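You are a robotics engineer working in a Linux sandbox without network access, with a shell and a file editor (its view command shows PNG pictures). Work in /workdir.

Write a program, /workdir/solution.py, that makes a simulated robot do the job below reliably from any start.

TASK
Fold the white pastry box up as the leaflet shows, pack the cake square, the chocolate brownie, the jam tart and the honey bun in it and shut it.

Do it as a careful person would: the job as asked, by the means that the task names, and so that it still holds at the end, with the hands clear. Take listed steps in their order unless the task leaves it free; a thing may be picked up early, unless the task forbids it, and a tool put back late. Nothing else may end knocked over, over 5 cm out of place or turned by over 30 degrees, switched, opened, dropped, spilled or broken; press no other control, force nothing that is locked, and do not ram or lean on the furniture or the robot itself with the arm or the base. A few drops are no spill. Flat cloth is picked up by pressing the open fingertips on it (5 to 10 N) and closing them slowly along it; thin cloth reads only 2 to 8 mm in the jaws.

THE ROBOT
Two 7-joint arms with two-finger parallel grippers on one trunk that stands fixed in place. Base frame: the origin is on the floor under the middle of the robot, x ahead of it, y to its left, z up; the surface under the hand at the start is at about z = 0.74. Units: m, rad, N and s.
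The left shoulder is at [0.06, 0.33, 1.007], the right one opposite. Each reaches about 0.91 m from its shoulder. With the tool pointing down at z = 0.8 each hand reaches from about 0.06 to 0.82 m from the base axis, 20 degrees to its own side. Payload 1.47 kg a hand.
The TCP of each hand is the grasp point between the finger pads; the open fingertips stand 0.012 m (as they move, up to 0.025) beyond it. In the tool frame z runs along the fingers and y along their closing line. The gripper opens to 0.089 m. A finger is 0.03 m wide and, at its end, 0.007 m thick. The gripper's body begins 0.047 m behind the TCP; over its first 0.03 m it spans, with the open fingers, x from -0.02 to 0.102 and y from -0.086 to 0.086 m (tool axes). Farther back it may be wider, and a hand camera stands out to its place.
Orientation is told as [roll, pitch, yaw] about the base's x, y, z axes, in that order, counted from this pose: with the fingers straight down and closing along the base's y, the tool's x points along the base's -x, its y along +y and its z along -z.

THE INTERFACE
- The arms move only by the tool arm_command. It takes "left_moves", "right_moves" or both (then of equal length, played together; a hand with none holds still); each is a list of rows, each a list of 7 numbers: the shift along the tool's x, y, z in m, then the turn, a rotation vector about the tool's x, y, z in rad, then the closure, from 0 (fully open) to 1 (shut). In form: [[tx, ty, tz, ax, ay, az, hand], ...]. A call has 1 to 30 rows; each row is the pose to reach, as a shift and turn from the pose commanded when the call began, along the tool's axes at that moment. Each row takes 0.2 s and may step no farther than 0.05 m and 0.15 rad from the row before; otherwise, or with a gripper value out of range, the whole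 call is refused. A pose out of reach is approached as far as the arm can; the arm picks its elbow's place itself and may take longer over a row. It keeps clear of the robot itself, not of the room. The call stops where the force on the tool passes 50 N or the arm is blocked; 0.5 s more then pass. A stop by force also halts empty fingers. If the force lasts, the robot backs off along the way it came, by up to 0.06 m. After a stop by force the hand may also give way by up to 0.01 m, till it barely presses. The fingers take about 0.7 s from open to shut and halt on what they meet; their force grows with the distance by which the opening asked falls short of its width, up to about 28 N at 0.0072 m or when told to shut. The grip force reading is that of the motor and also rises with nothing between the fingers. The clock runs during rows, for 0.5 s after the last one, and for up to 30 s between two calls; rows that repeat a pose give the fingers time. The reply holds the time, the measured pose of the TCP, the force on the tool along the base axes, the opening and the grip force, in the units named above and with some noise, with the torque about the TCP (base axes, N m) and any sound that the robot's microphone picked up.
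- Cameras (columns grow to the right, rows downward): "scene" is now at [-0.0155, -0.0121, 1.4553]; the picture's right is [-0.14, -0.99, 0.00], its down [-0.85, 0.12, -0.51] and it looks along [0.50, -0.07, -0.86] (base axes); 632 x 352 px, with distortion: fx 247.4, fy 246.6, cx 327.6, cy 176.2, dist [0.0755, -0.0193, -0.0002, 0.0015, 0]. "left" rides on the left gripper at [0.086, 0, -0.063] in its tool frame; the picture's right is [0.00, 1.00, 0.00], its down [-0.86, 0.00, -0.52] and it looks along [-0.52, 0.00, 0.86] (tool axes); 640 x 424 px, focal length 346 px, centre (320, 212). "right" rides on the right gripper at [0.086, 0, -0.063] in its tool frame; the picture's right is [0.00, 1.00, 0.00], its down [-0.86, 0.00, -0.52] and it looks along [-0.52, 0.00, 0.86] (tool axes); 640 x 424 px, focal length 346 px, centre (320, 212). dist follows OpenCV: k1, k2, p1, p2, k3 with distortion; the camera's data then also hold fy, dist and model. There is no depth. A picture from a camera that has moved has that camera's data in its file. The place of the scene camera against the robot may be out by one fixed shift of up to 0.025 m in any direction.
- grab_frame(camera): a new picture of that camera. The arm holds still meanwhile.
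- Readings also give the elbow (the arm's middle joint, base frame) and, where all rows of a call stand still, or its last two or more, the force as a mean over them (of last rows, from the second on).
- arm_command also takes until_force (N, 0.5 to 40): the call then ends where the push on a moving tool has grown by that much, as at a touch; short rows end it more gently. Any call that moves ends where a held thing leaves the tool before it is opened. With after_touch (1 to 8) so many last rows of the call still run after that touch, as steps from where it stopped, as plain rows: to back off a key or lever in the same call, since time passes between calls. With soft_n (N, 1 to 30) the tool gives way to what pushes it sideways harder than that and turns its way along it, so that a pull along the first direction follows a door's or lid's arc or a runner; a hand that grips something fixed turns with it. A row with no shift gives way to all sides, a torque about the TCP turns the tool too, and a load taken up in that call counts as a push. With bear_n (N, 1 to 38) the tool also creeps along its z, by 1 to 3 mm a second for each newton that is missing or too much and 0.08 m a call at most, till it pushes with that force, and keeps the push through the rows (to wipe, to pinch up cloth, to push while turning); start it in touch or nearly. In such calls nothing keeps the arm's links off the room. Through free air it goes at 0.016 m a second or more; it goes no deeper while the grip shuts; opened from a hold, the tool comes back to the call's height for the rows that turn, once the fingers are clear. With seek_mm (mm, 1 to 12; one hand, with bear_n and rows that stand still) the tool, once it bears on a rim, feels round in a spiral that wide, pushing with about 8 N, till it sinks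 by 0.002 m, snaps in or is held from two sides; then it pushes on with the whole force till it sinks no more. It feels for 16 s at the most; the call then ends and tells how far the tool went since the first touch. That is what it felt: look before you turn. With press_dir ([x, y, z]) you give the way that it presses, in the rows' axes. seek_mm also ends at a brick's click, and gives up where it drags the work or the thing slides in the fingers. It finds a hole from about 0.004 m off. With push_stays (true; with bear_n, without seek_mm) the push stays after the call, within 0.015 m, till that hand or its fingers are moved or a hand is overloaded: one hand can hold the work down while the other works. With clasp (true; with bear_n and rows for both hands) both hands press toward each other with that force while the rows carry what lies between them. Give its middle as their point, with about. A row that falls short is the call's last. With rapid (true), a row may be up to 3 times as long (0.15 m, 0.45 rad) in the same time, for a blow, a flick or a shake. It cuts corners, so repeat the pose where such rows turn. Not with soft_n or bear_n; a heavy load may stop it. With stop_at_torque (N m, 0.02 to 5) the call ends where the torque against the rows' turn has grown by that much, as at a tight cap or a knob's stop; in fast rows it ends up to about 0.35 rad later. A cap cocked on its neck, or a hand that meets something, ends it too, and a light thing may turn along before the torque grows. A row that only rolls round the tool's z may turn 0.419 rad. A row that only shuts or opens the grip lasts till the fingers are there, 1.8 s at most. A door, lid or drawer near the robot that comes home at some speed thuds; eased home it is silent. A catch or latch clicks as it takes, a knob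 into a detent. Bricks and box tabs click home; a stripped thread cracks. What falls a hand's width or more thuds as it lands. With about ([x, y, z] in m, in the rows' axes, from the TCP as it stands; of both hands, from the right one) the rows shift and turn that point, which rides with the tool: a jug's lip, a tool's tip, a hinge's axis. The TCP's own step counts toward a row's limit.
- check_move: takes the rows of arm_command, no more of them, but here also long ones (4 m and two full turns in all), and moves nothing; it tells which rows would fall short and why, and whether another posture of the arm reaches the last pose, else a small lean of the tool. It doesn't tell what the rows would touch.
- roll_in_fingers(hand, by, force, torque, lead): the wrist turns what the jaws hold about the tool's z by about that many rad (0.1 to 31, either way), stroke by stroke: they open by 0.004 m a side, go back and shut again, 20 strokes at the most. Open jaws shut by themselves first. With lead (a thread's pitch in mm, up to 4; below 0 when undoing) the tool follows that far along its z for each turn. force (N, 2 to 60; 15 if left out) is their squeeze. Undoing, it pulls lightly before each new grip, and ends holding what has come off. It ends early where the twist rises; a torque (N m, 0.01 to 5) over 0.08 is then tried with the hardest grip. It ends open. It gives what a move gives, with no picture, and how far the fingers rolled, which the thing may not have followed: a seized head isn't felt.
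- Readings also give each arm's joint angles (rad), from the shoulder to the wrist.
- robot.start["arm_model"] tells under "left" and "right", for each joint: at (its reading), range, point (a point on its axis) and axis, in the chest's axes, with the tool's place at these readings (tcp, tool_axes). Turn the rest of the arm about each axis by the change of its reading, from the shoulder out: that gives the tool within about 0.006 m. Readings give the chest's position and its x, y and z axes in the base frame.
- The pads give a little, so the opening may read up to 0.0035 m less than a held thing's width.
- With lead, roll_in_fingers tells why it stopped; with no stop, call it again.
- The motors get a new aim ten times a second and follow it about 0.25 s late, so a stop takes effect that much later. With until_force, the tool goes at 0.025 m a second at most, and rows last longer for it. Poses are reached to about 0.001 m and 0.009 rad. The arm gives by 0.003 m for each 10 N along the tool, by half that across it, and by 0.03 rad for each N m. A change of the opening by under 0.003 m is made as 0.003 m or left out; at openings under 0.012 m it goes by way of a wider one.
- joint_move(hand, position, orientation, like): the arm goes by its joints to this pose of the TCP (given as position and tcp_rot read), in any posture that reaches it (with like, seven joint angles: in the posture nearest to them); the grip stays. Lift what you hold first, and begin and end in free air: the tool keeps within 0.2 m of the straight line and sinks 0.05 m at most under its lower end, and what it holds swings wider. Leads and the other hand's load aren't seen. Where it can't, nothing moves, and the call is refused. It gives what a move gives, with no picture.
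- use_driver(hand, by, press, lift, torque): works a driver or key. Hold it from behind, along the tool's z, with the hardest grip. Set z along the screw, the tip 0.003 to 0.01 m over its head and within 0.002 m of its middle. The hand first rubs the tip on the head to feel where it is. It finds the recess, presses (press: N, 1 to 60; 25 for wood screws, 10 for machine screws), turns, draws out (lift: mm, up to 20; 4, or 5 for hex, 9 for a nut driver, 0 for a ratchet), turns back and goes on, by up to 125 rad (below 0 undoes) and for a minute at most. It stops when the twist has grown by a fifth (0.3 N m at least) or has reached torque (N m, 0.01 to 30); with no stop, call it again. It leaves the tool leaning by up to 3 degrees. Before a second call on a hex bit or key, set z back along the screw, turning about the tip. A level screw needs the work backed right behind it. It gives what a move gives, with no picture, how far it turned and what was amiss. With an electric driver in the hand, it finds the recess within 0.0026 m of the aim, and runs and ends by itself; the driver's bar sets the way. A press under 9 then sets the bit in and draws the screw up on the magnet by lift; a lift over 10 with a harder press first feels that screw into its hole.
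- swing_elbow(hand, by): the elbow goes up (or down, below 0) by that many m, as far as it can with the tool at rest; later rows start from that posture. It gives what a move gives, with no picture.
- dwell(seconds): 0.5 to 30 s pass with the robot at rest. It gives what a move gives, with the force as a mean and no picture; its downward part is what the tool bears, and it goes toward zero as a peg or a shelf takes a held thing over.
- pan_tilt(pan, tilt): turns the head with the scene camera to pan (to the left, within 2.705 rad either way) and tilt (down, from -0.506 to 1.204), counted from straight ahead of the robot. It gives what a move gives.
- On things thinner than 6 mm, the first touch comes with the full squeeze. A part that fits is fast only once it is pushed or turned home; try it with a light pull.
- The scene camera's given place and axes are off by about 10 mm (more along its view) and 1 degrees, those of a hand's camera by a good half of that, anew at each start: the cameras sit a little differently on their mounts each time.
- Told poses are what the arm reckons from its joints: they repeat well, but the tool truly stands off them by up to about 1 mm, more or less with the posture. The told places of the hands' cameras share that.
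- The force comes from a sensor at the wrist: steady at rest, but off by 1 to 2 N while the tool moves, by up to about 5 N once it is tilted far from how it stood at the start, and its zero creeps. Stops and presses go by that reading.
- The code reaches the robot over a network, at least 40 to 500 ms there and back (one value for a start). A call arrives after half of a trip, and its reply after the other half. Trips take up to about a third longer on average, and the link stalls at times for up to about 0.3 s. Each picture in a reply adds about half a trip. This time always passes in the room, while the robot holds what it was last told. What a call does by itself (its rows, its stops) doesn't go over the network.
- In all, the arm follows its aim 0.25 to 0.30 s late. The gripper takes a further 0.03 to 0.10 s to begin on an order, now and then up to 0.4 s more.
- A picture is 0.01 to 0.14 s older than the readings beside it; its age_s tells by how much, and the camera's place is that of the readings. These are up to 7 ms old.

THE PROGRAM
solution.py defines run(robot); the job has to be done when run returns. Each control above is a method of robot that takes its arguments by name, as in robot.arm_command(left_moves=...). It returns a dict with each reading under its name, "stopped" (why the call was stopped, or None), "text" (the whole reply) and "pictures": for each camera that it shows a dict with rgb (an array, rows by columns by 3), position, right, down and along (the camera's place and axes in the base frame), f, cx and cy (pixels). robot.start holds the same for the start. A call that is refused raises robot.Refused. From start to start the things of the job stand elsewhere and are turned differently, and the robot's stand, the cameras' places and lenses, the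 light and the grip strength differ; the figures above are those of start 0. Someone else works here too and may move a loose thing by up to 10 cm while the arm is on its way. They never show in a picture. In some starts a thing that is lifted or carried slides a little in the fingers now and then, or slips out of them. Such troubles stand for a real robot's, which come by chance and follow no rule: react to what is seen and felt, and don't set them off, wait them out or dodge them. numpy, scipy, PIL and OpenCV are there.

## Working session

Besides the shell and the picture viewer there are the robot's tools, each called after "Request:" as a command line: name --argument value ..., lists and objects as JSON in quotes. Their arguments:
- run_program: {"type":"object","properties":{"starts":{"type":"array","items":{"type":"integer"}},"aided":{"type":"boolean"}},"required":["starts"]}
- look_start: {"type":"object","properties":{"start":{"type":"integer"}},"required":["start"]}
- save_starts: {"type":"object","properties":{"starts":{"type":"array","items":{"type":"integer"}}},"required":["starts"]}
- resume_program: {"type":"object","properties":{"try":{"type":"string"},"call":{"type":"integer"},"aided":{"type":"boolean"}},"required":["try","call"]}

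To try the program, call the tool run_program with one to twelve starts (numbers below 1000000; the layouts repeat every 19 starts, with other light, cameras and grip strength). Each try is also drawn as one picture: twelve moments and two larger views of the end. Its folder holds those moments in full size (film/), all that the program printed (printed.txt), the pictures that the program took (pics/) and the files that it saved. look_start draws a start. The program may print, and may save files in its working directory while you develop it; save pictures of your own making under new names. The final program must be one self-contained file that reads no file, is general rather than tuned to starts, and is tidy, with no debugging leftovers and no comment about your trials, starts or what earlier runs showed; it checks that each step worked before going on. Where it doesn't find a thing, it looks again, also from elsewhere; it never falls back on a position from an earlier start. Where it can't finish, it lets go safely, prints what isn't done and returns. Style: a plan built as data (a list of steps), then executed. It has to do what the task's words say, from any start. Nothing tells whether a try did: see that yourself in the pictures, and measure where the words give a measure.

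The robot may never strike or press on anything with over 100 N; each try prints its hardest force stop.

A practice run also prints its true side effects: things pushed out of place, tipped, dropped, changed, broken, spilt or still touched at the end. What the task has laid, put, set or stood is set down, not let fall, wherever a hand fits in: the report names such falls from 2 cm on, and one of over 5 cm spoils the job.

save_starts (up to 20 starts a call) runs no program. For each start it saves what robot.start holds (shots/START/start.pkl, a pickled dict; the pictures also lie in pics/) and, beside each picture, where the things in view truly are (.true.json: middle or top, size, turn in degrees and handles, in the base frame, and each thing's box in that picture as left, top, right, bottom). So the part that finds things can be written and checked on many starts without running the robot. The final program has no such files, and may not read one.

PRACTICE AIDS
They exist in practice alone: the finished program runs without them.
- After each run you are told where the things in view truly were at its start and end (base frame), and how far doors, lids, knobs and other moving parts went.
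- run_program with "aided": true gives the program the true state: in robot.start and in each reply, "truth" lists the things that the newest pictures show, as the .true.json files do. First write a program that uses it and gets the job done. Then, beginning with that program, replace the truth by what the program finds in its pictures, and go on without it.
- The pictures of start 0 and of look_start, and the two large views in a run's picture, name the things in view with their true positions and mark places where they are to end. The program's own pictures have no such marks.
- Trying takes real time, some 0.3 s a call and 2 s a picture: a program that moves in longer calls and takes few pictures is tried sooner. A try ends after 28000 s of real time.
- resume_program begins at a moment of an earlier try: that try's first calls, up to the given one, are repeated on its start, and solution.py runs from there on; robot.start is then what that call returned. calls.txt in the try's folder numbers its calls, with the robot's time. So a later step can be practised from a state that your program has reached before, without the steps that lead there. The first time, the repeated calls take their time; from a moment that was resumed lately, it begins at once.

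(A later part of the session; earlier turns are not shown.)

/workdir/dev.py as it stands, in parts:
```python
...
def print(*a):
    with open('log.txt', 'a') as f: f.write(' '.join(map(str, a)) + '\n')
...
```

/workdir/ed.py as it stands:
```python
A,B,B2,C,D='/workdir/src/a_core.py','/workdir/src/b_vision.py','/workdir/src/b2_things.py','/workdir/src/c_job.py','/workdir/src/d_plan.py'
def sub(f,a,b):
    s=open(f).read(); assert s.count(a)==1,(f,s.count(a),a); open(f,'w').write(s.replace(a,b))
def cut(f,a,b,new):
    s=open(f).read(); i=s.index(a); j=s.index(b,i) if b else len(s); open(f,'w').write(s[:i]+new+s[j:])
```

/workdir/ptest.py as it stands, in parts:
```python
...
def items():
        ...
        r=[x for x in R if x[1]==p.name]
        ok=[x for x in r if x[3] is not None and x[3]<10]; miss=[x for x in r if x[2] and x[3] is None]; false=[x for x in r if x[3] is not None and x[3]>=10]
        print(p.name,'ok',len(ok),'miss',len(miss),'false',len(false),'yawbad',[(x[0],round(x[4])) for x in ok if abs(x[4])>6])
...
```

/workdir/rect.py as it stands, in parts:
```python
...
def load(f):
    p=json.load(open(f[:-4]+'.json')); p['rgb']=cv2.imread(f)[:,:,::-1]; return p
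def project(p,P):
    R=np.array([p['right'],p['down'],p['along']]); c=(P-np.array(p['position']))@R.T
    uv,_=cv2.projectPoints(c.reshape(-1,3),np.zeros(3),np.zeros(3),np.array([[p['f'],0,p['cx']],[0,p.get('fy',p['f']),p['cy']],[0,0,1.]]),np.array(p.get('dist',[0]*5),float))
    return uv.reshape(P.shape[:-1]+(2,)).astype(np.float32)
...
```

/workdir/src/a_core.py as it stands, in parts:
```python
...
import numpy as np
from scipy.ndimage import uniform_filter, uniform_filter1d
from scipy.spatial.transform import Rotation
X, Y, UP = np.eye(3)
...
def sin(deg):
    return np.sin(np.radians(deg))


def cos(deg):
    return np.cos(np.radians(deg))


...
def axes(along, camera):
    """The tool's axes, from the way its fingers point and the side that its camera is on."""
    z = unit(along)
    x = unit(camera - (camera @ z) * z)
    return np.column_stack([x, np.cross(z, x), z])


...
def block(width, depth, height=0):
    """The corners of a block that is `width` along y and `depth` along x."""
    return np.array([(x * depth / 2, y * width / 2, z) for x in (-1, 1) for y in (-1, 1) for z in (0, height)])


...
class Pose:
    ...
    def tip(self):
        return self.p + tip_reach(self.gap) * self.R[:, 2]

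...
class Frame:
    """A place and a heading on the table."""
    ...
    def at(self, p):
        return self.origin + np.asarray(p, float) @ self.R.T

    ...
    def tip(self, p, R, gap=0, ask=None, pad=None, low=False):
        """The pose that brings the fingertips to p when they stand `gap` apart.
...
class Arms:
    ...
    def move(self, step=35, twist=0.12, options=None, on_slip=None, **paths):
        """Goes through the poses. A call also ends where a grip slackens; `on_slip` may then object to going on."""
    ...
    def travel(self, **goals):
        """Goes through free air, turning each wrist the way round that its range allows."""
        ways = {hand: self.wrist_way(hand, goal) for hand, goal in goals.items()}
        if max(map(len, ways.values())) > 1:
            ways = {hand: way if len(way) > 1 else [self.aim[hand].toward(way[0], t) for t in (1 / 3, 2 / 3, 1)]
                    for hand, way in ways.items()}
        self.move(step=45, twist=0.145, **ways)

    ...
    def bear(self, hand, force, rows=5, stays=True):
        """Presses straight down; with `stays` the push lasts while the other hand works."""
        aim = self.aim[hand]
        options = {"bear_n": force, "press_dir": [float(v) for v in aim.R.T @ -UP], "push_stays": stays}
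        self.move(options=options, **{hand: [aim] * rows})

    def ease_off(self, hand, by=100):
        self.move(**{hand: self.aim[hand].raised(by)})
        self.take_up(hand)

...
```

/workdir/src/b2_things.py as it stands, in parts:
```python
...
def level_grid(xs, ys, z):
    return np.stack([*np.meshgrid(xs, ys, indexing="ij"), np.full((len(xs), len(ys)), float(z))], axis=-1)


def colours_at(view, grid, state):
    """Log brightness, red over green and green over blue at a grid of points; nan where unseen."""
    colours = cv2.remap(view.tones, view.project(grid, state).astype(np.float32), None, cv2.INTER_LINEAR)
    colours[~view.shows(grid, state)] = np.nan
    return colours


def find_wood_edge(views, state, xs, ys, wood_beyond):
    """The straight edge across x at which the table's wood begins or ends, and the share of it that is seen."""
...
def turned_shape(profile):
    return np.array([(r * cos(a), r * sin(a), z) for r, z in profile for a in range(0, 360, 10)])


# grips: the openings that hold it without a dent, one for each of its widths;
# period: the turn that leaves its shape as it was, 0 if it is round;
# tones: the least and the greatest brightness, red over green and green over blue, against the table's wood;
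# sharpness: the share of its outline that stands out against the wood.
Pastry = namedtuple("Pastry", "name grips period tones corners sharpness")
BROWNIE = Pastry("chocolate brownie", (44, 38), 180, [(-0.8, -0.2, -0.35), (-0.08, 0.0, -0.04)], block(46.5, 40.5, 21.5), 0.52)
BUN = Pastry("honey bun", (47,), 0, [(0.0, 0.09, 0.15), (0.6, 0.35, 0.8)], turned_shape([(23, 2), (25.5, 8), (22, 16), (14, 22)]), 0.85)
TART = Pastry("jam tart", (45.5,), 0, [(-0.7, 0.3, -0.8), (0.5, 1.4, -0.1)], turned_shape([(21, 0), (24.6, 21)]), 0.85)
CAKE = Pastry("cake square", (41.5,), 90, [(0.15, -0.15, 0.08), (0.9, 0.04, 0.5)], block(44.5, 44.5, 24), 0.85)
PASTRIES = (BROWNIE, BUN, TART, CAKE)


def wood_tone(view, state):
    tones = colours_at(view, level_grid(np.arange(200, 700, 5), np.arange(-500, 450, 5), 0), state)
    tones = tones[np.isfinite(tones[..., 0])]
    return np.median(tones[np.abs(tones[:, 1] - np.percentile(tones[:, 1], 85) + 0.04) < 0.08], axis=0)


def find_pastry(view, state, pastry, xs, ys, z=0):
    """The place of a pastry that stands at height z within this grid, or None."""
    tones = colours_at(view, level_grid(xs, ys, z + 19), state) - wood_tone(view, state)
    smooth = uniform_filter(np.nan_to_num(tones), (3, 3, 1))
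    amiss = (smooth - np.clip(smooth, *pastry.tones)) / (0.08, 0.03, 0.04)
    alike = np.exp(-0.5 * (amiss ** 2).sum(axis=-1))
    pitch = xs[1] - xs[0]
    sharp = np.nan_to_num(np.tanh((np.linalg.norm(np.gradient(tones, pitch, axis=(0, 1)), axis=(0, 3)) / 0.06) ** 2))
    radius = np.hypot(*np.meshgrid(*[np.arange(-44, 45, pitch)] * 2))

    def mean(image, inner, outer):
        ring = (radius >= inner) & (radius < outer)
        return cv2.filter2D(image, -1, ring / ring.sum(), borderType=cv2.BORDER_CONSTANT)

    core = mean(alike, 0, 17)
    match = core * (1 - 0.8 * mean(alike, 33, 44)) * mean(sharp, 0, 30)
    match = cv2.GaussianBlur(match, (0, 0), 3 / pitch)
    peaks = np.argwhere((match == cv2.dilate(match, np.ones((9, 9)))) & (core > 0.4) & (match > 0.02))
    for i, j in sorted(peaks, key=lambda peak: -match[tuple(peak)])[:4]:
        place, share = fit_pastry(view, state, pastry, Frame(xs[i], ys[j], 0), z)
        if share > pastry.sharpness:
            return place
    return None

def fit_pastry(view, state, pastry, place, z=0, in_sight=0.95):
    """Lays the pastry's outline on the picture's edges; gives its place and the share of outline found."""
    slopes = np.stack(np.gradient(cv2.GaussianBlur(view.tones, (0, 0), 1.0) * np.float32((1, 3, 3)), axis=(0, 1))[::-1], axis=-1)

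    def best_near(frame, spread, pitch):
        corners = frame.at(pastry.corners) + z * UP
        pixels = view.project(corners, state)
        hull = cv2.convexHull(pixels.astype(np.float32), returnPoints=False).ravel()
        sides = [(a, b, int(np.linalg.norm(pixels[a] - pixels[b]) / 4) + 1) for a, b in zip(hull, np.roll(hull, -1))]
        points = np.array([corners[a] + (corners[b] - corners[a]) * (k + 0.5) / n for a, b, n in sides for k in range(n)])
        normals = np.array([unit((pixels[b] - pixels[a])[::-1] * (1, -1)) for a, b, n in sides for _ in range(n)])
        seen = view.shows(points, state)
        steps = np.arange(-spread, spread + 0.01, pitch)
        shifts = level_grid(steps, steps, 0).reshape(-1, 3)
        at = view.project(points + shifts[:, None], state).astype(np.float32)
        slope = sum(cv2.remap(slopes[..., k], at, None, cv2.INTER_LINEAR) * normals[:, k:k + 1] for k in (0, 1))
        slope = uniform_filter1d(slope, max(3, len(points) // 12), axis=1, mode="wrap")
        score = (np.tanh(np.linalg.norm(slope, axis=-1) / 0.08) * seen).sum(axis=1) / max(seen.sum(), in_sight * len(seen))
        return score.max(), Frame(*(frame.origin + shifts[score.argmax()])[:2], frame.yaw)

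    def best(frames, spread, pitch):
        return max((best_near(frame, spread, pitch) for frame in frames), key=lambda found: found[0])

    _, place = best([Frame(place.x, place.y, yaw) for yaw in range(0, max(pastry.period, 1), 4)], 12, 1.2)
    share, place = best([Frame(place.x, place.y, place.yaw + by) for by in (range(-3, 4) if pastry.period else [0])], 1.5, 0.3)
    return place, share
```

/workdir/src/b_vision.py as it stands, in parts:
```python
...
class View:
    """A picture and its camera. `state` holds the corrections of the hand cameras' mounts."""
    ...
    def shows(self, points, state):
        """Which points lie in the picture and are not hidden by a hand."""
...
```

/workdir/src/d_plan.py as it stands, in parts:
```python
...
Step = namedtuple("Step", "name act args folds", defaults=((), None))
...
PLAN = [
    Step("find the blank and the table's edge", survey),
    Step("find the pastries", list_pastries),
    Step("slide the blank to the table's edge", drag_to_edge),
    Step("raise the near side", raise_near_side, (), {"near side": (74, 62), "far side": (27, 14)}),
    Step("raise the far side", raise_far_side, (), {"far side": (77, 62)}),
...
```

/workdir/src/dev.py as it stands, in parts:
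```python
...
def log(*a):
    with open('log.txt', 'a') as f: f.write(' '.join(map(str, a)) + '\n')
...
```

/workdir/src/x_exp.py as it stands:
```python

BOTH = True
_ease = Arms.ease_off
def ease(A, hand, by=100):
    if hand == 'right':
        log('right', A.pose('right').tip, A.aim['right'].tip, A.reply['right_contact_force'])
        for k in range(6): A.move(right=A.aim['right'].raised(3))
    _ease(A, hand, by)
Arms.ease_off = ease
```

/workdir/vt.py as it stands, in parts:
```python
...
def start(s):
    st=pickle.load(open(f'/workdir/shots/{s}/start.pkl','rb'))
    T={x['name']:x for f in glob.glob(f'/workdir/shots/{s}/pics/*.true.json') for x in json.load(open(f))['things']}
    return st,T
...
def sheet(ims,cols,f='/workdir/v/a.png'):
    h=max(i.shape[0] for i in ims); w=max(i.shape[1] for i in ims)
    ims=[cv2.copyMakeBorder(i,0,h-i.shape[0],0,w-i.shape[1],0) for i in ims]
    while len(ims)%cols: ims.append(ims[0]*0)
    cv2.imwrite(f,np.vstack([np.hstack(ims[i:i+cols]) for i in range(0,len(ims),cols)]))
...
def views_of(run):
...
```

View /workdir/v/a.png

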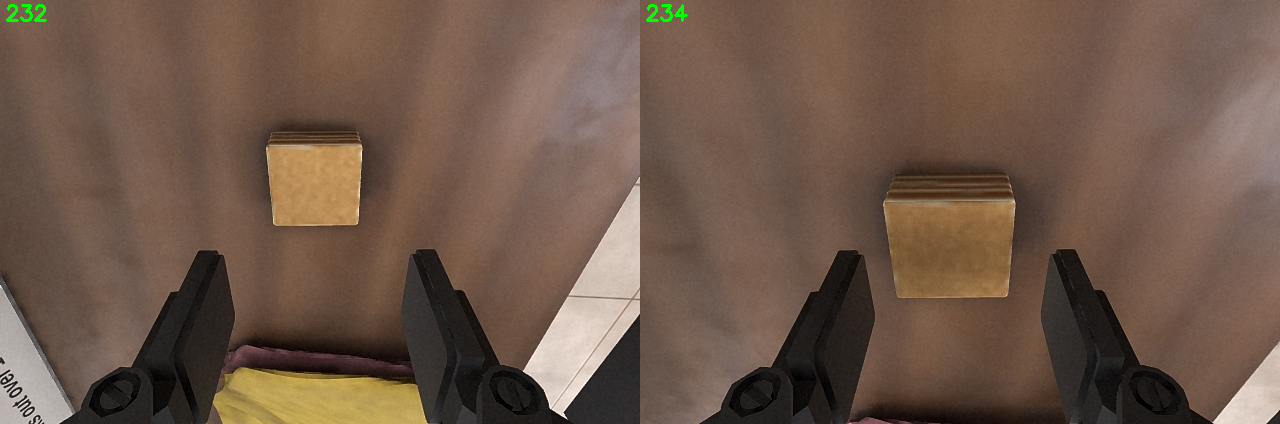

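```bash
cd /workdir && cat > t15.py <<'E'
from ptest import *
np.set_printoptions(precision=2)
L=items(); p=BROWNIE; res=[]
def disc(r): return cv2.getStructuringElement(cv2.MORPH_ELLIPSE,(2*r+1,2*r+1))
for name,pic,H,T,st,box in L:
    if p.name not in T: continue
    v=View('left',pic,H); c,yaw,_=T[p.name]
    seen=v.shows(Frame(c[0],c[1],yaw).at(p.corners*(1.1,1.1,1)),st).all()
    xs,ys=np.arange(215,720,2),np.arange(-450,480,2)
    tones=(colours_at(v,level_grid(xs,ys,21),st)-wood_tone(v,st)).astype(np.float32); ok=np.isfinite(tones[...,0]); t=np.nan_to_num(tones)
    red=t@np.float32((1,2/3,1/3)); yel=t@np.float32((0,1,1))
    th=lambda a:cv2.morphologyEx(a,cv2.MORPH_TOPHAT,disc(2))
    fl=np.clip(np.minimum(th(red)/0.25,th(yel)/0.12)-0.5,0,1)*ok
    base=cv2.morphologyEx(t,cv2.MORPH_OPEN,disc(2)); lo,hi=(-1.1,-0.2,-0.35),(0.0,0.02,0.0)
    alike=np.exp(-0.5*(((base-np.clip(base,lo,hi))/(0.08,0.03,0.04))**2).sum(-1))*ok
    radius=np.hypot(*np.meshgrid(*[np.arange(-44,45,2)]*2))
    def mean(im,a,b):
        ring=(radius>=a)&(radius<b); return cv2.filter2D(im,-1,ring/ring.sum(),borderType=cv2.BORDER_CONSTANT)
    dens=cv2.erode(mean(fl*alike,0,13),disc(5))
    m=cv2.GaussianBlur(mean(fl*alike,0,26)*(dens>0.01)*mean(alike,0,17)**2,(0,0),1.5)
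    d=np.hypot(xs[:,None]-c[0],ys[None]-c[1]); near=np.where(d<25,m,0); i,j=np.unravel_index(near.argmax(),m.shape); far=np.where(d>=25,m,0); k,l=np.unravel_index(far.argmax(),m.shape)
    res.append((name,seen,near.max(),d[i,j],dens[i,j],far.max(),(xs[k],ys[l])))
S=[r for r in res if r[1]]
print('true',np.percentile([r[2] for r in S],(0,5,50,100)).round(3).tolist(),'err',np.percentile([r[3] for r in S if not r[0].startswith('shot')],(50,90,100)),'dens',np.percentile([r[4] for r in S],(0,5,50)).round(3).tolist())
print([(r[0],round(r[2],3)) for r in sorted(S,key=lambda r:r[2])[:6]])
print([(r[0],round(r[5],3),*map(int,r[6])) for r in sorted(res,key=lambda r:-r[5])[:10]])
E
OMP_NUM_THREADS=1 python3 t15.py
```

```text
true [0.012, 0.025, 0.07, 0.11] err [ 3.16  6.2  11.66] dens [0.01, 0.012, 0.027]
[('shot51', np.float64(0.012)), ('055_start16:13:1', np.float64(0.02)), ('058_start16:13:1', np.float64(0.021)), ('shot27', np.float64(0.022)), ('shot40', np.float64(0.022)), ('shot4', np.float64(0.025))]
[('054_start17:199:hovhoney bun', np.float64(0.07), 409, 236), ('shot12', np.float64(0.063), 395, 228), ('shot48', np.float64(0.062), 499, 18), ('058_start16:213:15', np.float64(0.061), 297, 46), ('058_start16:215:15', np.float64(0.058), 297, 46), ('054_start17:235:hovcake square', np.float64(0.056), 439, 236), ('059_start6:237:15', np.float64(0.054), 539, 262), ('059_start6:245:15', np.float64(0.053), 539, 262), ('059_start6:228:15', np.float64(0.053), 539, 262), ('shot39', np.float64(0.052), 453, 184)]
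```

```bash
cd /workdir && cat > t15.py <<'E'
from ptest import *
np.set_printoptions(precision=2)
L=items(); p=BROWNIE
def disc(r): return cv2.getStructuringElement(cv2.MORPH_ELLIPSE,(2*r+1,2*r+1))
def one(it):
    name,pic,H,T,st,box=it
    v=View('left',pic,H); c,yaw,_=T[p.name]
    seen=v.shows(Frame(c[0],c[1],yaw).at(p.corners*(1.1,1.1,1)),st).all()
    xs,ys=np.arange(215,720,2),np.arange(-450,480,2)
    tones=(colours_at(v,level_grid(xs,ys,21),st)-wood_tone(v,st)).astype(np.float32); t=np.nan_to_num(tones)
    sm=cv2.GaussianBlur(tones,(0,0),0.6)
    ring=np.array([[0,1,1,1,0],[1,0,0,0,1],[1,0,0,0,1],[1,0,0,0,1],[0,1,1,1,0]],bool)
    from scipy.ndimage import percentile_filter,rank_filter
    red=t@np.float32((1,2/3,1/3)); yel=t@np.float32((0,1,1))
    up=lambda a:a-rank_filter(a,8,footprint=ring)
    ok=np.isfinite(sm[...,0])
    fl=(up(red)>0.1)&(up(yel)>0.04)&(red==cv2.dilate(red,np.ones((3,3))))&ok
    base=cv2.medianBlur(t,5); lo,hi=(-1.0,-0.2,-0.35),(0.0,0.02,0.0)
    alike=np.exp(-0.5*(((base-np.clip(base,lo,hi))/(0.08,0.03,0.04))**2).sum(-1))*ok
    radius=np.hypot(*np.meshgrid(*[np.arange(-44,45,2)]*2))
    def tot(im,a,b):
        ring=(radius>=a)&(radius<b); return cv2.filter2D(im,-1,ring*1.0,borderType=cv2.BORDER_CONSTANT)
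    m=cv2.GaussianBlur(tot(fl*alike,0,25)*tot(alike,0,17)/(radius<17).sum(),(0,0),1.5)
    d=np.hypot(xs[:,None]-c[0],ys[None]-c[1]); near=np.where(d<35,m,0); i,j=np.unravel_index(near.argmax(),m.shape); far=np.where(d>=45,m,0); k,l=np.unravel_index(far.argmax(),m.shape)
    return (name,seen,float(near.max()),d[i,j],0,float(far.max()),(xs[k],ys[l]))
with Pool(2) as P: res=P.map(one,[l for l in L if p.name in l[3]])
S=[r for r in res if r[1]]
print('true',np.percentile([r[2] for r in S],(0,5,50,100)).round(1).tolist(),'err',np.percentile([r[3] for r in S if not r[0].startswith('shot')],(50,90,100)))
print([(r[0],round(r[2],1)) for r in sorted(S,key=lambda r:r[2])[:6]])
print([(r[0],round(r[5],1),*map(int,r[6])) for r in sorted(res,key=lambda r:-r[5])[:10]])
E
OMP_NUM_THREADS=1 python3 t15.py
```

```text
true [0.0, 2.0, 9.8, 15.7] err [ 3.16  7.1  18.38]
[('shot13', 0.0), ('shot19', 1.0), ('shot51', 1.0), ('shot4', 1.3), ('shot27', 2.0), ('shot10', 2.0)]
[('059_start6:233:15', 4.9, 519, 248), ('shot48', 4.4, 489, -2), ('054_start17:235:hovcake square', 3.8, 449, 222), ('059_start6:266:15', 3.1, 523, 246), ('059_start6:258:15', 3.1, 523, 246), ('059_start6:250:15', 3.1, 523, 246), ('059_start6:220:15', 3.1, 523, 246), ('059_start6:253:15', 2.8, 519, 248), ('053_start17:187:15', 2.8, 389, 228), ('shot54', 2.6, 335, 106)]
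```

```bash
cd /workdir && python3 - <<'E'
from ed import *
cut(B2,"# grips: the openings","def fit_pastry",'''# grips: the openings that hold it without a dent, one for each of its widths;
# period: the turn that leaves its shape as it was, 0 if it is round;
# tones: the least and the greatest brightness, red over green and green over blue, against the table's wood;
# sharpness: the share of its outline that stands out against the wood; nuts: how many show on its top at least.
Pastry = namedtuple("Pastry", "name grips period tones corners sharpness nuts", defaults=(0.8, 0))
BROWNIE = Pastry("chocolate brownie", (44, 38), 180, [(-1.1, -0.2, -0.35), (0.1, 0.04, 0.04)], block(46.5, 40.5, 21.5), 0.45, 5)
BUN = Pastry("honey bun", (47,), 0, [(-0.35, 0.09, 0.15), (0.6, 0.35, 0.8)], turned_shape([(23, 2), (25.5, 8), (22, 16), (14, 22)]))
TART = Pastry("jam tart", (45.5,), 0, [(-0.9, 0.3, -0.8), (0.5, 1.4, -0.1)], turned_shape([(21, 0), (24.6, 21)]))
CAKE = Pastry("cake square", (41.5,), 90, [(-0.3, -0.15, 0.15), (0.9, 0.05, 0.45)], block(44.5, 44.5, 24))
PASTRIES = (BROWNIE, BUN, TART, CAKE)


def wood_tone(view, state):
    tones = colours_at(view, level_grid(np.arange(200, 700, 5), np.arange(-500, 450, 5), 0), state)
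    tones = tones[np.isfinite(tones[..., 0])]
    return np.median(tones[np.abs(tones[:, 1] - np.percentile(tones[:, 1], 85) + 0.04) < 0.08], axis=0)


def nut_spots(tones):
    """Marks the small spots that are brighter and yellower than what lies round them."""
    ring = np.abs(np.hypot(*np.mgrid[-2:3, -2:3]) - 2) < 0.5
    red, yellow = tones @ np.float32((1, 2 / 3, 1 / 3)), tones @ np.float32((0, 1, 1))
    return ((red > rank_filter(red, 8, footprint=ring) + 0.1) & (yellow > rank_filter(yellow, 8, footprint=ring) + 0.04)
            & (red == cv2.dilate(red, np.ones((3, 3)))))


def find_pastry(view, state, pastry, xs, ys, z=0):
    """The place of a pastry that stands at height z within this grid of 2 mm, or None."""
    tones = (colours_at(view, level_grid(xs, ys, z + 20), state) - wood_tone(view, state)).astype(np.float32)
    smooth = cv2.medianBlur(np.nan_to_num(tones), 5)
    amiss = (smooth - np.clip(smooth, *pastry.tones)) / (0.08, 0.03, 0.04)
    alike = np.exp(-0.5 * (amiss ** 2).sum(axis=-1)) * np.isfinite(uniform_filter(tones[..., 0] * 0, 1) + cv2.blur(tones[..., 0] * 0, (1, 1)))
    radius = np.hypot(*np.mgrid[-44:45:2, -44:45:2])

    def mean(image, inner, outer):
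        ring = (radius >= inner) & (radius < outer)
        return cv2.filter2D(image, -1, ring / ring.sum(), borderType=cv2.BORDER_CONSTANT)

    core = mean(alike, 0, 17)
    if pastry.nuts:
        nuts = mean(nut_spots(np.nan_to_num(tones)) * alike, 0, 25) * (radius < 25).sum()
        match = core * nuts * (nuts > pastry.nuts)
    else:
        sharp = np.nan_to_num(np.tanh((np.linalg.norm(np.gradient(tones, axis=(0, 1)), axis=(0, 3)) / 0.12) ** 2))
        match = core * (1 - 0.8 * mean(alike, 33, 44)) * mean(sharp, 0, 30)
    match = cv2.GaussianBlur(match, (0, 0), 2)
    peaks = np.argwhere((match == cv2.dilate(match, np.ones((15, 15)))) & (core > 0.4) & (match > 0.02))
    for i, j in sorted(peaks, key=lambda peak: -match[tuple(peak)])[:4]:
        place, share = fit_pastry(view, state, pastry, Frame(xs[i], ys[j], 0), z)
        if share > pastry.sharpness:
            return place
    return None


''')
sub(B2," * np.isfinite(uniform_filter(tones[..., 0] * 0, 1) + cv2.blur(tones[..., 0] * 0, (1, 1)))"," * np.isfinite(tones[..., 0])")
sub(A,"from scipy.ndimage import uniform_filter, uniform_filter1d","from scipy.ndimage import rank_filter, uniform_filter1d")
E
grep -n "uniform_filter(" src/*.py; time OMP_NUM_THREADS=1 python3 ptest.py
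```

```text
chocolate brownie ok 82 miss 21 false 5 yawbad [('058_start17:13:1', -15), ('shot36', -11), ('shot46', -86), ('shot49', -87), ('shot57', -90)]
  miss ['052_start0:11:zone', '052_start16:11:zone', '052_start9:11:zone', '055_start16:13:1', '058_start16:13:1', '059_start0:13:1', 'shot4', 'shot10', 'shot13', 'shot19', 'shot20', 'shot25', 'shot27', 'shot28', 'shot32', 'shot37', 'shot40', 'shot44', 'shot47', 'shot51', 'shot52']
  false [('shot1', 'seen', [447.0, 158.0], [438.0, 163.0]), ('shot5', 'seen', [509.0, 76.0], [517.0, 70.0]), ('shot12', 'seen', [401.0, 213.0], [415.0, 213.0]), ('shot24', 'seen', [523.0, 60.0], [517.0, 70.0]), ('shot48', 'seen', [507.0, 23.0], [521.0, 30.0])]
honey bun ok 71 miss 0 false 3 yawbad []
  miss []
  false [('shot21', '', [660.0, 35.0], [342.0, 79.0]), ('shot30', 'seen', [532.0, 242.0], [523.0, 231.0]), ('shot54', 'seen', [344.0, 189.0], [344.0, 178.0])]
jam tart ok 87 miss 0 false 2 yawbad []
  miss []
  false [('shot12', 'seen', [366.0, 338.0], [379.0, 335.0]), ('shot48', 'seen', [404.0, 194.0], [416.0, 196.0])]
cake square ok 109 miss 0 false 0 yawbad []
  miss []
  false []
real	0m45.351s
user	1m20.681s
sys	0m0.479s
```

```bash
cd /workdir && cat > t15.py <<'E'
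from ptest import *
import itertools
np.set_printoptions(precision=2)
L=items(); p=BROWNIE
PAR=list(itertools.product((6,8),(0.06,0.1),(-0.01,0.015,0.04),(0,1)))
def one(it):
    name,pic,H,T,st,box=it
    v=View('left',pic,H); c,yaw,_=T[p.name]
    seen=v.shows(Frame(c[0],c[1],yaw).at(p.corners*(1.1,1.1,1)),st).all()
    xs,ys=np.arange(215,720,2),np.arange(-450,480,2)
    tones=(colours_at(v,level_grid(xs,ys,20),st)-wood_tone(v,st)).astype(np.float32); t=np.nan_to_num(tones)
    ring = np.abs(np.hypot(*np.mgrid[-2:3, -2:3]) - 2) < 0.5
    red=t@np.float32((1,2/3,1/3)); yel=t@np.float32((0,1,1)); ok=np.isfinite(tones[...,0])
    base=cv2.medianBlur(t,5); radius = np.hypot(*np.mgrid[-44:45:2, -44:45:2]); out=[]
    rk={k:(red-rank_filter(red,k,footprint=ring),yel-rank_filter(yel,k,footprint=ring)) for k in (6,8)}
    def tot(im,a,b):
        ring=(radius>=a)&(radius<b); return cv2.filter2D(im,-1,ring*1.0,borderType=cv2.BORDER_CONSTANT)
    d=np.hypot(xs[:,None]-c[0],ys[None]-c[1])
    for k,a,b,w in PAR:
        lo,hi=(-1.1,-0.2,-0.35),((0.1,0.04,0.04),(0.2,0.08,0.12))[w]
        alike=np.exp(-0.5*(((base-np.clip(base,lo,hi))/(0.08,0.03,0.04))**2).sum(-1))*ok
        fl=(rk[k][0]>a)&(rk[k][1]>b)&(red==cv2.dilate(red,np.ones((3,3))))
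        m=cv2.GaussianBlur(tot(fl*alike,0,25)*tot(alike,0,17)/(radius<17).sum(),(0,0),1.5)
        out.append((np.where(d<25,m,0).max() if seen else np.nan,np.where(d>=55,m,0).max()))
    return name,out
with Pool(2) as P: res=P.map(one,[l for l in L if p.name in l[3]])
A_=np.array([r[1] for r in res]); N=[r[0] for r in res]
for i,q in enumerate(PAR):
    t,f=A_[:,i,0],A_[:,i,1]
    print(q,'true',np.nanpercentile(t,(0,5,20,50)).round(1).tolist(),'false',np.percentile(f,(50,95,100)).round(1).tolist(),'lost',int((t<f).sum()),N[np.nanargmin(t)],N[f.argmax()])
E
OMP_NUM_THREADS=1 python3 t15.py
```

```text
(6, 0.06, -0.01, 0) true [9.8, 13.2, 14.4, 15.5] false [2.0, 23.2, 27.8] lost 9 shot13 059_start7:251:18
(6, 0.06, -0.01, 1) true [9.8, 13.3, 14.5, 15.5] false [3.0, 23.2, 27.8] lost 9 shot13 059_start7:251:18
(6, 0.06, 0.015, 0) true [5.7, 9.8, 12.3, 14.1] false [1.2, 14.6, 18.4] lost 4 shot13 059_start7:286:18
(6, 0.06, 0.015, 1) true [5.7, 9.9, 12.3, 14.2] false [2.0, 14.6, 18.4] lost 4 shot13 059_start7:286:18
(6, 0.06, 0.04, 0) true [2.0, 5.8, 8.6, 12.5] false [0.9, 6.3, 10.1] lost 1 shot51 059_start7:265:18
(6, 0.06, 0.04, 1) true [2.0, 5.9, 8.7, 12.5] false [1.2, 6.3, 10.1] lost 2 shot13 059_start7:265:18
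(6, 0.1, -0.01, 0) true [8.8, 12.4, 13.5, 14.5] false [1.1, 9.3, 11.5] lost 0 shot13 059_start7:237:18
(6, 0.1, -0.01, 1) true [8.8, 12.5, 13.6, 14.5] false [2.0, 9.3, 11.5] lost 0 shot13 059_start7:237:18
(6, 0.1, 0.015, 0) true [5.7, 9.6, 11.7, 13.7] false [1.0, 6.0, 8.5] lost 0 shot13 059_start7:265:18
(6, 0.1, 0.015, 1) true [5.7, 9.6, 11.7, 13.7] false [1.5, 6.0, 8.5] lost 0 shot13 059_start7:265:18
(6, 0.1, 0.04, 0) true [2.0, 5.8, 8.6, 12.5] false [0.8, 3.2, 8.1] lost 0 shot51 059_start7:265:18
(6, 0.1, 0.04, 1) true [2.0, 5.9, 8.7, 12.5] false [1.0, 3.9, 8.1] lost 0 shot13 059_start7:265:18
(8, 0.06, -0.01, 0) true [3.9, 9.5, 12.3, 13.8] false [1.0, 10.6, 16.4] lost 1 shot13 059_start7:293:18
(8, 0.06, -0.01, 1) true [3.9, 9.6, 12.4, 14.0] false [1.2, 10.6, 16.4] lost 1 shot13 059_start7:293:18
(8, 0.06, 0.015, 0) true [2.0, 5.8, 9.6, 12.7] false [0.6, 5.9, 10.1] lost 0 shot13 059_start7:293:18
(8, 0.06, 0.015, 1) true [2.0, 5.9, 9.7, 12.9] false [0.9, 5.9, 10.1] lost 0 shot13 059_start7:293:18
(8, 0.06, 0.04, 0) true [0.0, 2.0, 5.0, 10.5] false [0.3, 2.7, 5.8] lost 0 shot4 059_start7:293:18
(8, 0.06, 0.04, 1) true [0.0, 2.0, 5.0, 10.5] false [0.5, 2.8, 5.8] lost 0 shot4 059_start7:293:18
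(8, 0.1, -0.01, 0) true [3.9, 9.2, 11.6, 13.5] false [0.6, 3.5, 5.3] lost 0 shot13 059_start7:286:18
(8, 0.1, -0.01, 1) true [3.9, 9.6, 11.7, 13.5] false [1.0, 3.9, 6.3] lost 0 shot13 059_start12:285:tray
(8, 0.1, 0.015, 0) true [2.0, 5.8, 9.6, 12.7] false [0.4, 2.0, 3.0] lost 0 shot13 059_start7:265:18
(8, 0.1, 0.015, 1) true [2.0, 5.9, 9.7, 12.7] false [0.8, 2.5, 3.8] lost 0 shot13 059_start12:271:tray
(8, 0.1, 0.04, 0) true [0.0, 2.0, 5.0, 10.5] false [0.2, 1.5, 2.7] lost 0 shot4 054_start17:235:hovcake square
(8, 0.1, 0.04, 1) true [0.0, 2.0, 5.0, 10.5] false [0.2, 1.8, 3.7] lost 0 shot4 059_start12:271:tray
```

```bash
cd /workdir && python3 - <<'E'
from ed import *
sub(B2,'''    """Marks the small spots that are brighter and yellower than what lies round them."""''','''    """Marks the small spots that are brighter and no bluer than what lies round them."""''')
sub(B2,'''(red > rank_filter(red, 8, footprint=ring) + 0.1) & (yellow > rank_filter(yellow, 8, footprint=ring) + 0.04)''','''(red > rank_filter(red, 8, footprint=ring) + 0.11) & (yellow > rank_filter(yellow, 8, footprint=ring) - 0.01)''')
E
sed -i "s/ok=\[x for x in r if x\[3\] is not None and x\[3\]<10\]/lim=lambda x:16 if x[0].startswith(('shot','052')) else 4; ok=[x for x in r if x[3] is not None and x[3]<lim(x)]/; s/x\[3\]>=10\]/x[3]>=lim(x)]/" ptest.py; OMP_NUM_THREADS=1 python3 ptest.py
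```

```text
chocolate brownie ok 104 miss 1 false 3 yawbad [('shot12', -88), ('shot57', -90)]
  miss ['shot13']
  false [('054_start17:199:hovhoney bun', '', [420.0, 252.0], [422.0, 258.0]), ('054_start17:235:hovcake square', '', [426.0, 254.0], [422.0, 258.0]), ('058_start17:13:1', 'seen', [425.0, 254.0], [423.0, 258.0])]
honey bun ok 72 miss 0 false 2 yawbad []
  miss []
  false [('054_start17:216:hovjam tart', 'seen', [366.0, 138.0], [369.0, 143.0]), ('shot21', '', [660.0, 35.0], [342.0, 79.0])]
jam tart ok 89 miss 0 false 0 yawbad []
  miss []
  false []
cake square ok 109 miss 0 false 0 yawbad []
  miss []
  false []
```

```bash
cd /workdir && python3 - <<'E'
from ptest import *
ims=[]
for name,pic,H,T,st,box in items():
    if name in('shot21','shot13'):
        v=View('left',pic,H); im=np.ascontiguousarray(v.rgb[:,:,::-1]); cv2.circle(im,tuple(v.project(np.array([660,35,15.]),{}).astype(int).tolist()),25,(0,255,0),1); ims.append(im)
sheet(ims,2)
import collections
P=np.array([[ [*np.array(start(s)[1][p.name]['centre'][:2])*1000] for p in PASTRIES if p.name in start(s)[1]] for s in range(19)]); print(P.min((0,1)),P.max((0,1)))
E
```

```text
[244. -49.] [641. 335.]
```

View /workdir/v/a.png

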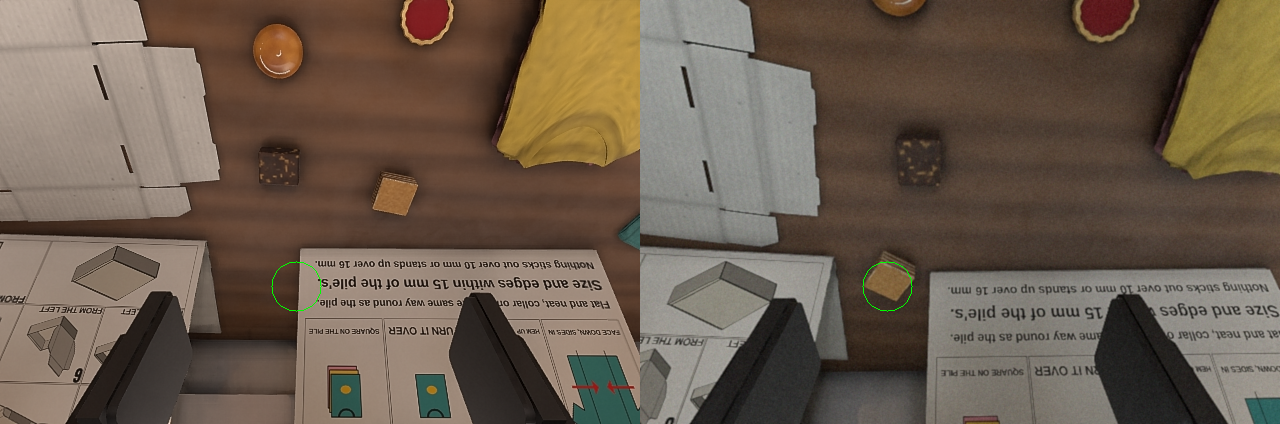

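```bash
cd /workdir && cat > t14.py <<'E'
from ptest import *
np.set_printoptions(precision=2)
L=items()
def one(it):
    name,pic,H,T,st,box=it; v=View('left',pic,H); o=[]
    for p,q in ((CAKE,BUN),(BUN,CAKE)):
        if p.name not in T: continue
        c,yaw,_=T[p.name]
        if not v.shows(Frame(c[0],c[1],yaw).at(p.corners*(1.1,1.1,1)),st).all(): continue
        z=3 if 'tray' in name else 0
        o.append((p.name,name,fit_pastry(v,st,p,Frame(c[0],c[1],0),z)[1],fit_pastry(v,st,q,Frame(c[0],c[1],0),z)[1]))
    return o
with Pool(2) as P: R=sum(P.map(one,L),[])
for p in (CAKE,BUN):
    r=[x for x in R if x[0]==p.name]; a=np.array([x[2:] for x in r])
    print(p.name,'own',np.percentile(a[:,0],(0,5,50)).round(2).tolist(),'rival',np.percentile(a[:,1],(50,95,100)).round(2).tolist(),'margin',np.percentile(a[:,0]-a[:,1],(0,5,50)).round(2).tolist(),r[(a[:,0]-a[:,1]).argmin()])
E
OMP_NUM_THREADS=1 python3 t14.py
```

```text
cake square own [0.84, 0.95, 0.98] rival [0.89, 0.93, 0.94] margin [-0.01, 0.06, 0.09] ('cake square', 'shot51', np.float64(0.9249646364546456), np.float64(0.9340584986071854))
honey bun own [0.85, 0.95, 1.0] rival [0.82, 0.87, 0.88] margin [0.12, 0.13, 0.18] ('honey bun', '059_start7:216:tray', np.float64(0.9995255193938325), np.float64(0.8809542956661175))
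```

```bash
cd /workdir && python3 - <<'E'
from ed import *
sub(B2,'''        if share > pastry.sharpness:
            return place
    return None
''','''        if share > pastry.sharpness and (pastry not in (BUN, CAKE) or looks_round(view, state, place, z) == (pastry is BUN)):
            return place
    return None


def looks_round(view, state, place, z):
    """Tells the bun from the cake square, which is much the same colour."""
    return fit_pastry(view, state, BUN, place, z)[1] > fit_pastry(view, state, CAKE, place, z)[1] + 0.06
''')
open('src/x_exp.py','w').write('''
def exp(job):
    arms=job.arms
    for name,R,gap in (('vert',axes(-UP,-Y),0),('tilt8',axes(-cos(8)*UP+sin(8)*Y,-Y),0),('gap6',axes(-UP,-Y),6)):
        n=0
        for k in range(7):
            xy=(3*k-9,-55+k)
            arms.travel(right=job.box.tip((*xy,30),R,gap,low=True))
            arms.move(right=[job.box.tip((*xy,z),R,gap,low=True) for z in (20,6)])
            try: arms.bear('right',20)
            except Failed: n+=1
            arms.ease_off('right',25)
        log('RESULT',name,n)
PLAN[7]=Step('exp',exp)
''')
E
OMP_NUM_THREADS=1 python3 ptest.py bun cake; ./mk dev from=059_start6:7 to=7 cheat=0 exp=x_exp.py
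```

```text
honey bun ok 72 miss 0 false 1 yawbad []
  miss []
  false [('054_start17:216:hovjam tart', 'seen', [366.0, 138.0], [369.0, 143.0])]
cake square ok 109 miss 0 false 0 yawbad []
  miss []
  false []
resume 059_start6 call 75
```

Request:
resume_program --try "059_start6" --call 75 --aided true

```text
start 6: the program ran to its end; ended at 246 s after 84 calls; force stops 0; side effects: none; picture: runs/064_start6/film.png
truly, at the start (base frame, m): white pastry box middle [0.318, -0.004, 0.741], turned 175.0 degrees; cake square middle [0.493, 0.188, 0.752], turned -11.0 degrees; white pastry box inside top [0.318, -0.005, 0.743], turned 175.0 degrees; chocolate brownie middle [0.542, 0.287, 0.751], turned 87.0 degrees; jam tart middle [0.471, 0.282, 0.75], turned -1.0 degrees; honey bun middle [0.364, 0.293, 0.752], turned -9.0 degrees; folded yellow t-shirt middle [0.36, 0.501, 0.77], turned -89.0 degrees; white pastry box left side middle [0.424, -0.014, 0.741], turned to -0.0 degrees (shut 90.0, open 0.0); folded pink t-shirt middle [0.366, 0.506, 0.75], turned -91.0 degrees; box leaflet middle [0.599, -0.194, 0.873], turned -98.0 degrees; white pastry box left back ear middle [0.413, -0.124, 0.741], turned to 0.0 degrees (shut 90.0, open 0.0); white pastry box left front ear middle [0.434, 0.098, 0.741], turned to -0.0 degrees (shut 90.0, open 0.0); t-shirt leaflet middle [0.689, 0.4, 0.873], turned -90.0 degrees; white pastry box back wall middle [0.307, -0.114, 0.741], turned to -0.0 degrees (shut 90.0, open 0.0); white pastry box front wall middle [0.328, 0.107, 0.741], turned to -0.0 degrees (shut 90.0, open 0.0); white pastry box left lid wing middle [0.393, -0.232, 0.741], turned to 0.0 degrees (shut 90.0, open 0.0)
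truly, at the end (base frame, m): white pastry box middle [0.351, -0.04, 0.741], turned -178.0 degrees; cake square middle [0.493, 0.188, 0.752], turned -11.0 degrees; white pastry box inside top [0.351, -0.042, 0.743], turned -178.0 degrees; chocolate brownie middle [0.542, 0.287, 0.751], turned 87.0 degrees; jam tart middle [0.471, 0.282, 0.75], turned -1.0 degrees; honey bun middle [0.364, 0.293, 0.752], turned -9.0 degrees; white pastry box right back ear middle [0.291, -0.124, 0.773], turned to 92.2 degrees (shut 90.0, open 0.0); white pastry box back wall middle [0.354, -0.151, 0.743], turned to 2.5 degrees (shut 90.0, open 0.0); white pastry box left back ear middle [0.414, -0.121, 0.772], turned to 90.4 degrees (shut 90.0, open 0.0); white pastry box right side middle [0.262, -0.043, 0.765], turned to 73.6 degrees (shut 90.0, open 0.0); white pastry box left side middle [0.438, -0.037, 0.765], turned to 75.6 degrees (shut 90.0, open 0.0); white pastry box lid middle [0.358, -0.257, 0.744], turned to -1.9 degrees (shut 90.0, open 0.0); white pastry box front wall middle [0.347, 0.071, 0.742], turned to 0.0 degrees (shut 90.0, open 0.0); white pastry box right lid wing middle [0.262, -0.263, 0.745], turned to 0.0 degrees (shut 90.0, open 0.0); white pastry box right front ear middle [0.258, 0.07, 0.765], turned to -1.0 degrees (shut 90.0, open 0.0); white pastry box left lid wing middle [0.454, -0.257, 0.745], turned to 1.4 degrees (shut 90.0, open 0.0)
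truly, parts that move: white pastry box left side turns from 90 (shut) to 0 (open) degrees: -0 at the start, -0 to 141.5 on the way, 75.6 at the end; white pastry box left back ear turns from 90 (shut) to 0 (open) degrees: 0 at the start, -14.4 to 172 on the way, 90.4 at the end; white pastry box left front ear turns from 90 (shut) to 0 (open) degrees: -0 at the start, -14.4 to 0.6 on the way, -1 at the end; white pastry box back wall turns from 90 (shut) to 0 (open) degrees: -0 at the start, -0 to 21.9 on the way, 2.5 at the end; white pastry box front wall turns from 90 (shut) to 0 (open) degrees: -0 at the start, -0 to 1.1 on the way, 0 at the end; white pastry box left lid wing turns from 90 (shut) to 0 (open) degrees: 0 at the start, 0 to 1.4 on the way, 1.4 at the end; white pastry box inner wall turns from 90 (shut) to 0 (open) degrees: 0 at the start, 0 to 0 on the way, -0 at the end; white pastry box lid turns from 90 (shut) to 0 (open) degrees: 0 at the start, -1.9 to 0.3 on the way, -1.9 at the end
```

```bash
cd /workdir && grep -E 'RESULT|F\[-?[0-9]+,-?[0-9]+,[1-9][0-9]\]' runs/064_start6/log.txt | cut -c1-90 | awk 'NR%2==1 || /RESULT/'; ls runs | tail -4
```

```text
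   78 exp:8 R[-8,-55,3]F[-2,-2,10]g0/22  d[1,0]-0 
   86 exp:8 R[-3,-51,3]F[-4,-2,14]g0/22  d[3,1]-0 
   94 exp:8 R[3,-50,3]F[-3,-3,13]g0/22  d[4,2]-0 
   102 exp:8 R[10,-49,3]F[-4,-4,16]g0/21  d[6,3]-0 
RESULT vert 0
   106 exp:8 R[-8,-40,4]F[-4,-3,15]g0/22  d[7,4]-0 
   114 exp:8 R[-2,-38,5]F[-3,-2,14]g0/22  d[8,5]-0 
   122 exp:8 R[4,-36,4]F[-4,-2,12]g0/22  d[9,6]-0 
   130 exp:8 R[10,-34,4]F[-4,-2,14]g0/22  d[10,7]-0 
RESULT tilt8 0
   134 exp:8 R[-9,-55,3]F[-5,-3,15]g7/1.9  d[11,7]-0 
   142 exp:8 R[-2,-52,2]F[-4,-3,15]g6/0.9  d[12,8]-0 
   150 exp:8 R[3,-51,3]F[-4,-3,14]g6/1.1  d[13,9]-0 
   158 exp:8 R[9,-50,3]F[-6,-3,17]g7/2.2  d[14,10]-0 
RESULT gap6 0
059_start7
060_start0
061_start0
064_start6
```

```bash
cd /workdir && for r in 059_start12 059_start7 059_start0 059_start6; do echo "## $r"; grep -m1 '  edge' runs/$r/log.txt | cut -c1-60; W=120 ./lg $r 2 | grep -E 'true|:1[78] '; done
```

```text
## 059_start12
  edge 255.47041017235384 -0.5 leaflet [ 621.1 -107.1    0. 
  true x=462 y=-34 yaw=-17 | err 
   17 drag_to_edge:17 L[34,61,100]F[0,0,0]g0/22 R[35,-220,100]F[0,0,0]g0/23  d[0,0]+0 
   18 drag_to_edge:18 L[35,60,6]F[0,0,0]g0/21 R[35,-220,6]F[0,0,0]g0/23  d[0,0]+0 
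  true x=385 y=-61 yaw=-5 | err 
   24 drag_to_edge:17 L[34,60,96]F[0,0,0]g0/23 R[33,-219,97]F[0,0,0]g0/22  d[0,-1]+0 
   25 drag_to_edge:18 L[34,61,3]F[0,-1,2]g0/22 R[34,-219,3]F[0,0,1]g0/22  d[0,-1]+0 
  true x=378 y=-61 yaw=-3 | err 
   31 drag_to_edge:17 L[35,59,97]F[0,0,0]g0/21 R[35,-219,97]F[0,1,0]g0/22  d[0,-1]-1 
   32 drag_to_edge:18 L[33,60,3]F[0,-1,1]g0/22 R[35,-220,4]F[0,0,0]g0/21  d[0,-1]-1 
  true x=377 y=-61 yaw=-2 | err 
   38 drag_to_edge:17 L[32,61,96]F[0,0,0]g0/22 R[35,-220,98]F[0,0,0]g0/22  d[1,-1]-0 
   39 drag_to_edge:18 L[31,60,3]F[0,0,1]g0/22 R[35,-220,3]F[0,0,0]g0/22  d[1,-1]-0 
  true x=376 y=-61 yaw=-2 | err 
   45 drag_to_edge:17 L[33,60,97]F[0,0,0]g0/22 R[35,-219,98]F[1,1,0]g0/21  d[1,0]-0 
   46 drag_to_edge:18 L[32,61,3]F[-1,0,3]g0/22 R[35,-220,4]F[0,0,0]g0/22  d[1,0]-0 
  true x=375 y=-61 yaw=-2 | err 
   52 drag_to_edge:17 L[33,60,96]F[0,0,0]g0/23 R[35,-219,99]F[0,0,0]g0/23  d[0,0]-1 
   53 drag_to_edge:18 L[32,60,3]F[-1,0,2]g0/22 R[34,-219,4]F[0,0,0]g0/23  d[0,0]-1 
  true x=374 y=-62 yaw=-2 | err 
## 059_start7
  edge 306.01031602866243 0.0 leaflet [ 656.2 -291.9    0. ]
  true x=520 y=-183 yaw=-11 | err 
   18 drag_to_edge:17 L[35,60,100]F[0,0,0]g0/23 R[34,-220,99]F[0,0,0]g0/22  d[0,-1]+0 
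   19 drag_to_edge:18 L[35,60,7]F[0,0,0]g0/22 R[35,-220,6]F[0,0,0]g0/21  d[0,-1]+0 
  true x=423 y=-294 yaw=-3 | err y=1.5
   26 drag_to_edge:17 L[36,61,98]F[1,0,1]g0/23 R[35,-219,100]F[0,0,0]g0/22  d[0,-2]-0 
   27 drag_to_edge:18 L[34,61,3]F[-1,0,1]g0/22 R[34,-219,6]F[0,0,0]g0/22  d[0,-2]-0 
  true x=424 y=-284 yaw=0 | err 
## 059_start0
  edge 227.47857352402818 -1.0 leaflet [ 593.3 -273.4    0. 
  true x=388 y=-248 yaw=-8 | err 
   17 drag_to_edge:17 L[36,60,100]F[0,0,0]g0/21 R[35,-220,100]F[0,0,1]g0/20  d[0,-1]+0 
   18 drag_to_edge:18 L[35,61,6]F[0,0,0]g0/21 R[35,-221,7]F[0,0,0]g0/20  d[0,-1]+0 
  true x=347 y=-242 yaw=-2 | err 
   24 drag_to_edge:17 L[34,62,96]F[0,0,0]g0/22 R[33,-219,98]F[0,0,0]g0/22  d[0,-1]+0 
   25 drag_to_edge:18 L[33,60,3]F[-1,0,2]g0/22 R[32,-218,4]F[0,0,0]g0/22  d[0,-1]+0 
  true x=346 y=-243 yaw=-1 | err 
## 059_start6
  edge 210.72254069369276 3.0 leaflet [ 514.7 -118.2    0. ]
  true x=318 y=-4 yaw=-5 | err y=1.8
   17 drag_to_edge:17 L[35,60,99]F[0,0,0]g0/21 R[35,-220,100]F[0,0,0]g0/23  d[0,-2]+0 
   18 drag_to_edge:18 L[35,60,6]F[0,0,0]g0/21 R[35,-219,6]F[0,0,0]g0/23  d[0,-2]+0 
  true x=334 y=-55 yaw=0 | err 
   24 drag_to_edge:17 L[36,60,99]F[0,0,0]g0/22 R[35,-219,98]F[0,1,0]g0/22  d[0,-1]-0 
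   25 drag_to_edge:18 L[35,61,5]F[0,0,0]g0/22 R[35,-219,5]F[0,0,0]g0/22  d[0,-1]-0 
  true x=334 y=-55 yaw=2 | err 
```

```bash
cd /workdir && cat > t16.py <<'E'
from vt import *
for r in sorted(glob.glob('runs/*/views.pkl')):
    run=r.split('/')[1]
    if not os.path.exists(f'runs/{run}/jobs.pkl'): continue
    V=[d['view'] for d in views_of(run) if d['tag']=='0' and d['cam']!='scene']
    if len(V)<6: continue
    with open(f'runs/{run}/jobs.pkl','rb') as f: pickle.load(f); st=pickle.load(f)[2]['state']
    o=[]
    for vs,a,b in ((V[2:],-150,250),(V,-150,250),(V,-420,340),(V[2:],-420,340)):
        e,seen=find_wood_edge(vs,st,np.arange(170,st['x']-60),st['y']+np.arange(a,b,8),True)
        o.append(f"{e.at((0,st['y']-e.y,0))[0]:.1f}/{e.yaw:.1f}/{seen:.2f}")
    print(run,*o)
E
OMP_NUM_THREADS=1 python3 t16.py
```

```text
053_start17 206.0/0.0/0.38 206.5/0.0/0.37 206.2/0.5/0.27 205.6/0.5/0.25
055_start16 205.4/0.5/0.51 205.5/0.0/0.53 205.7/0.5/0.41 205.6/0.5/0.39
055_start6 213.7/3.0/0.12 214.2/3.0/0.12 205.0/0.0/0.08 205.0/0.0/0.07
055_start7 305.5/0.5/0.36 306.5/0.0/0.47 307.0/0.0/0.38 305.7/0.5/0.32
058_start16 205.4/0.5/0.50 206.0/0.0/0.52 205.7/0.5/0.42 205.6/0.5/0.39
058_start17 206.0/0.0/0.38 206.0/0.0/0.36 206.2/0.5/0.27 205.6/0.5/0.25
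058_start6 205.0/0.0/0.12 205.0/0.0/0.13 205.0/0.0/0.09 205.0/0.0/0.08
058_start7 306.0/0.0/0.36 306.5/0.0/0.48 306.1/0.5/0.38 305.7/0.5/0.32
059_start0 254.5/0.0/0.19 255.5/0.0/0.22 256.0/0.0/0.15 255.1/0.5/0.14
059_start12 255.1/-0.5/0.34 255.5/0.0/0.35 256.5/0.0/0.30 255.6/0.5/0.24
059_start6 213.7/3.0/0.12 214.2/3.0/0.12 205.1/0.0/0.08 205.0/0.0/0.07
059_start7 305.4/0.5/0.37 306.5/0.0/0.49 306.1/0.5/0.39 305.7/0.5/0.33
```

```bash
cd /workdir && python3 - <<'E'
from vt import *
run='059_start0'
D=[d for d in views_of(run) if d['tag']=='0']; print([(d['n'],d['cam']) for d in D])
with open(f'runs/{run}/jobs.pkl','rb') as f: pickle.load(f); j=pickle.load(f)[2]; st=j['state']; print(j['edge'],st['x'],st['y'])
ims=[]
for d in D[3:]:
    v=d['view']; im=np.ascontiguousarray(v.rgb[:,:,::-1])
    for x,c in ((226,(0,255,0)),(255,(0,0,255))):
        for p in v.project(np.array([(x,y,0.) for y in range(-700,200,20)]),st).astype(int): cv2.circle(im,tuple(p.tolist()),1,c,-1)
    ims.append(im)
sheet(ims[:2],2)
E
```

```text
[(1, 'scene'), (4, 'left'), (5, 'right'), (7, 'left'), (8, 'right'), (10, 'left'), (11, 'right')]
(np.float64(227.47857352402818), np.float64(-205.26092866591247), np.float64(-1.0)) 387.93639006626216 -247.2902753952722
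```

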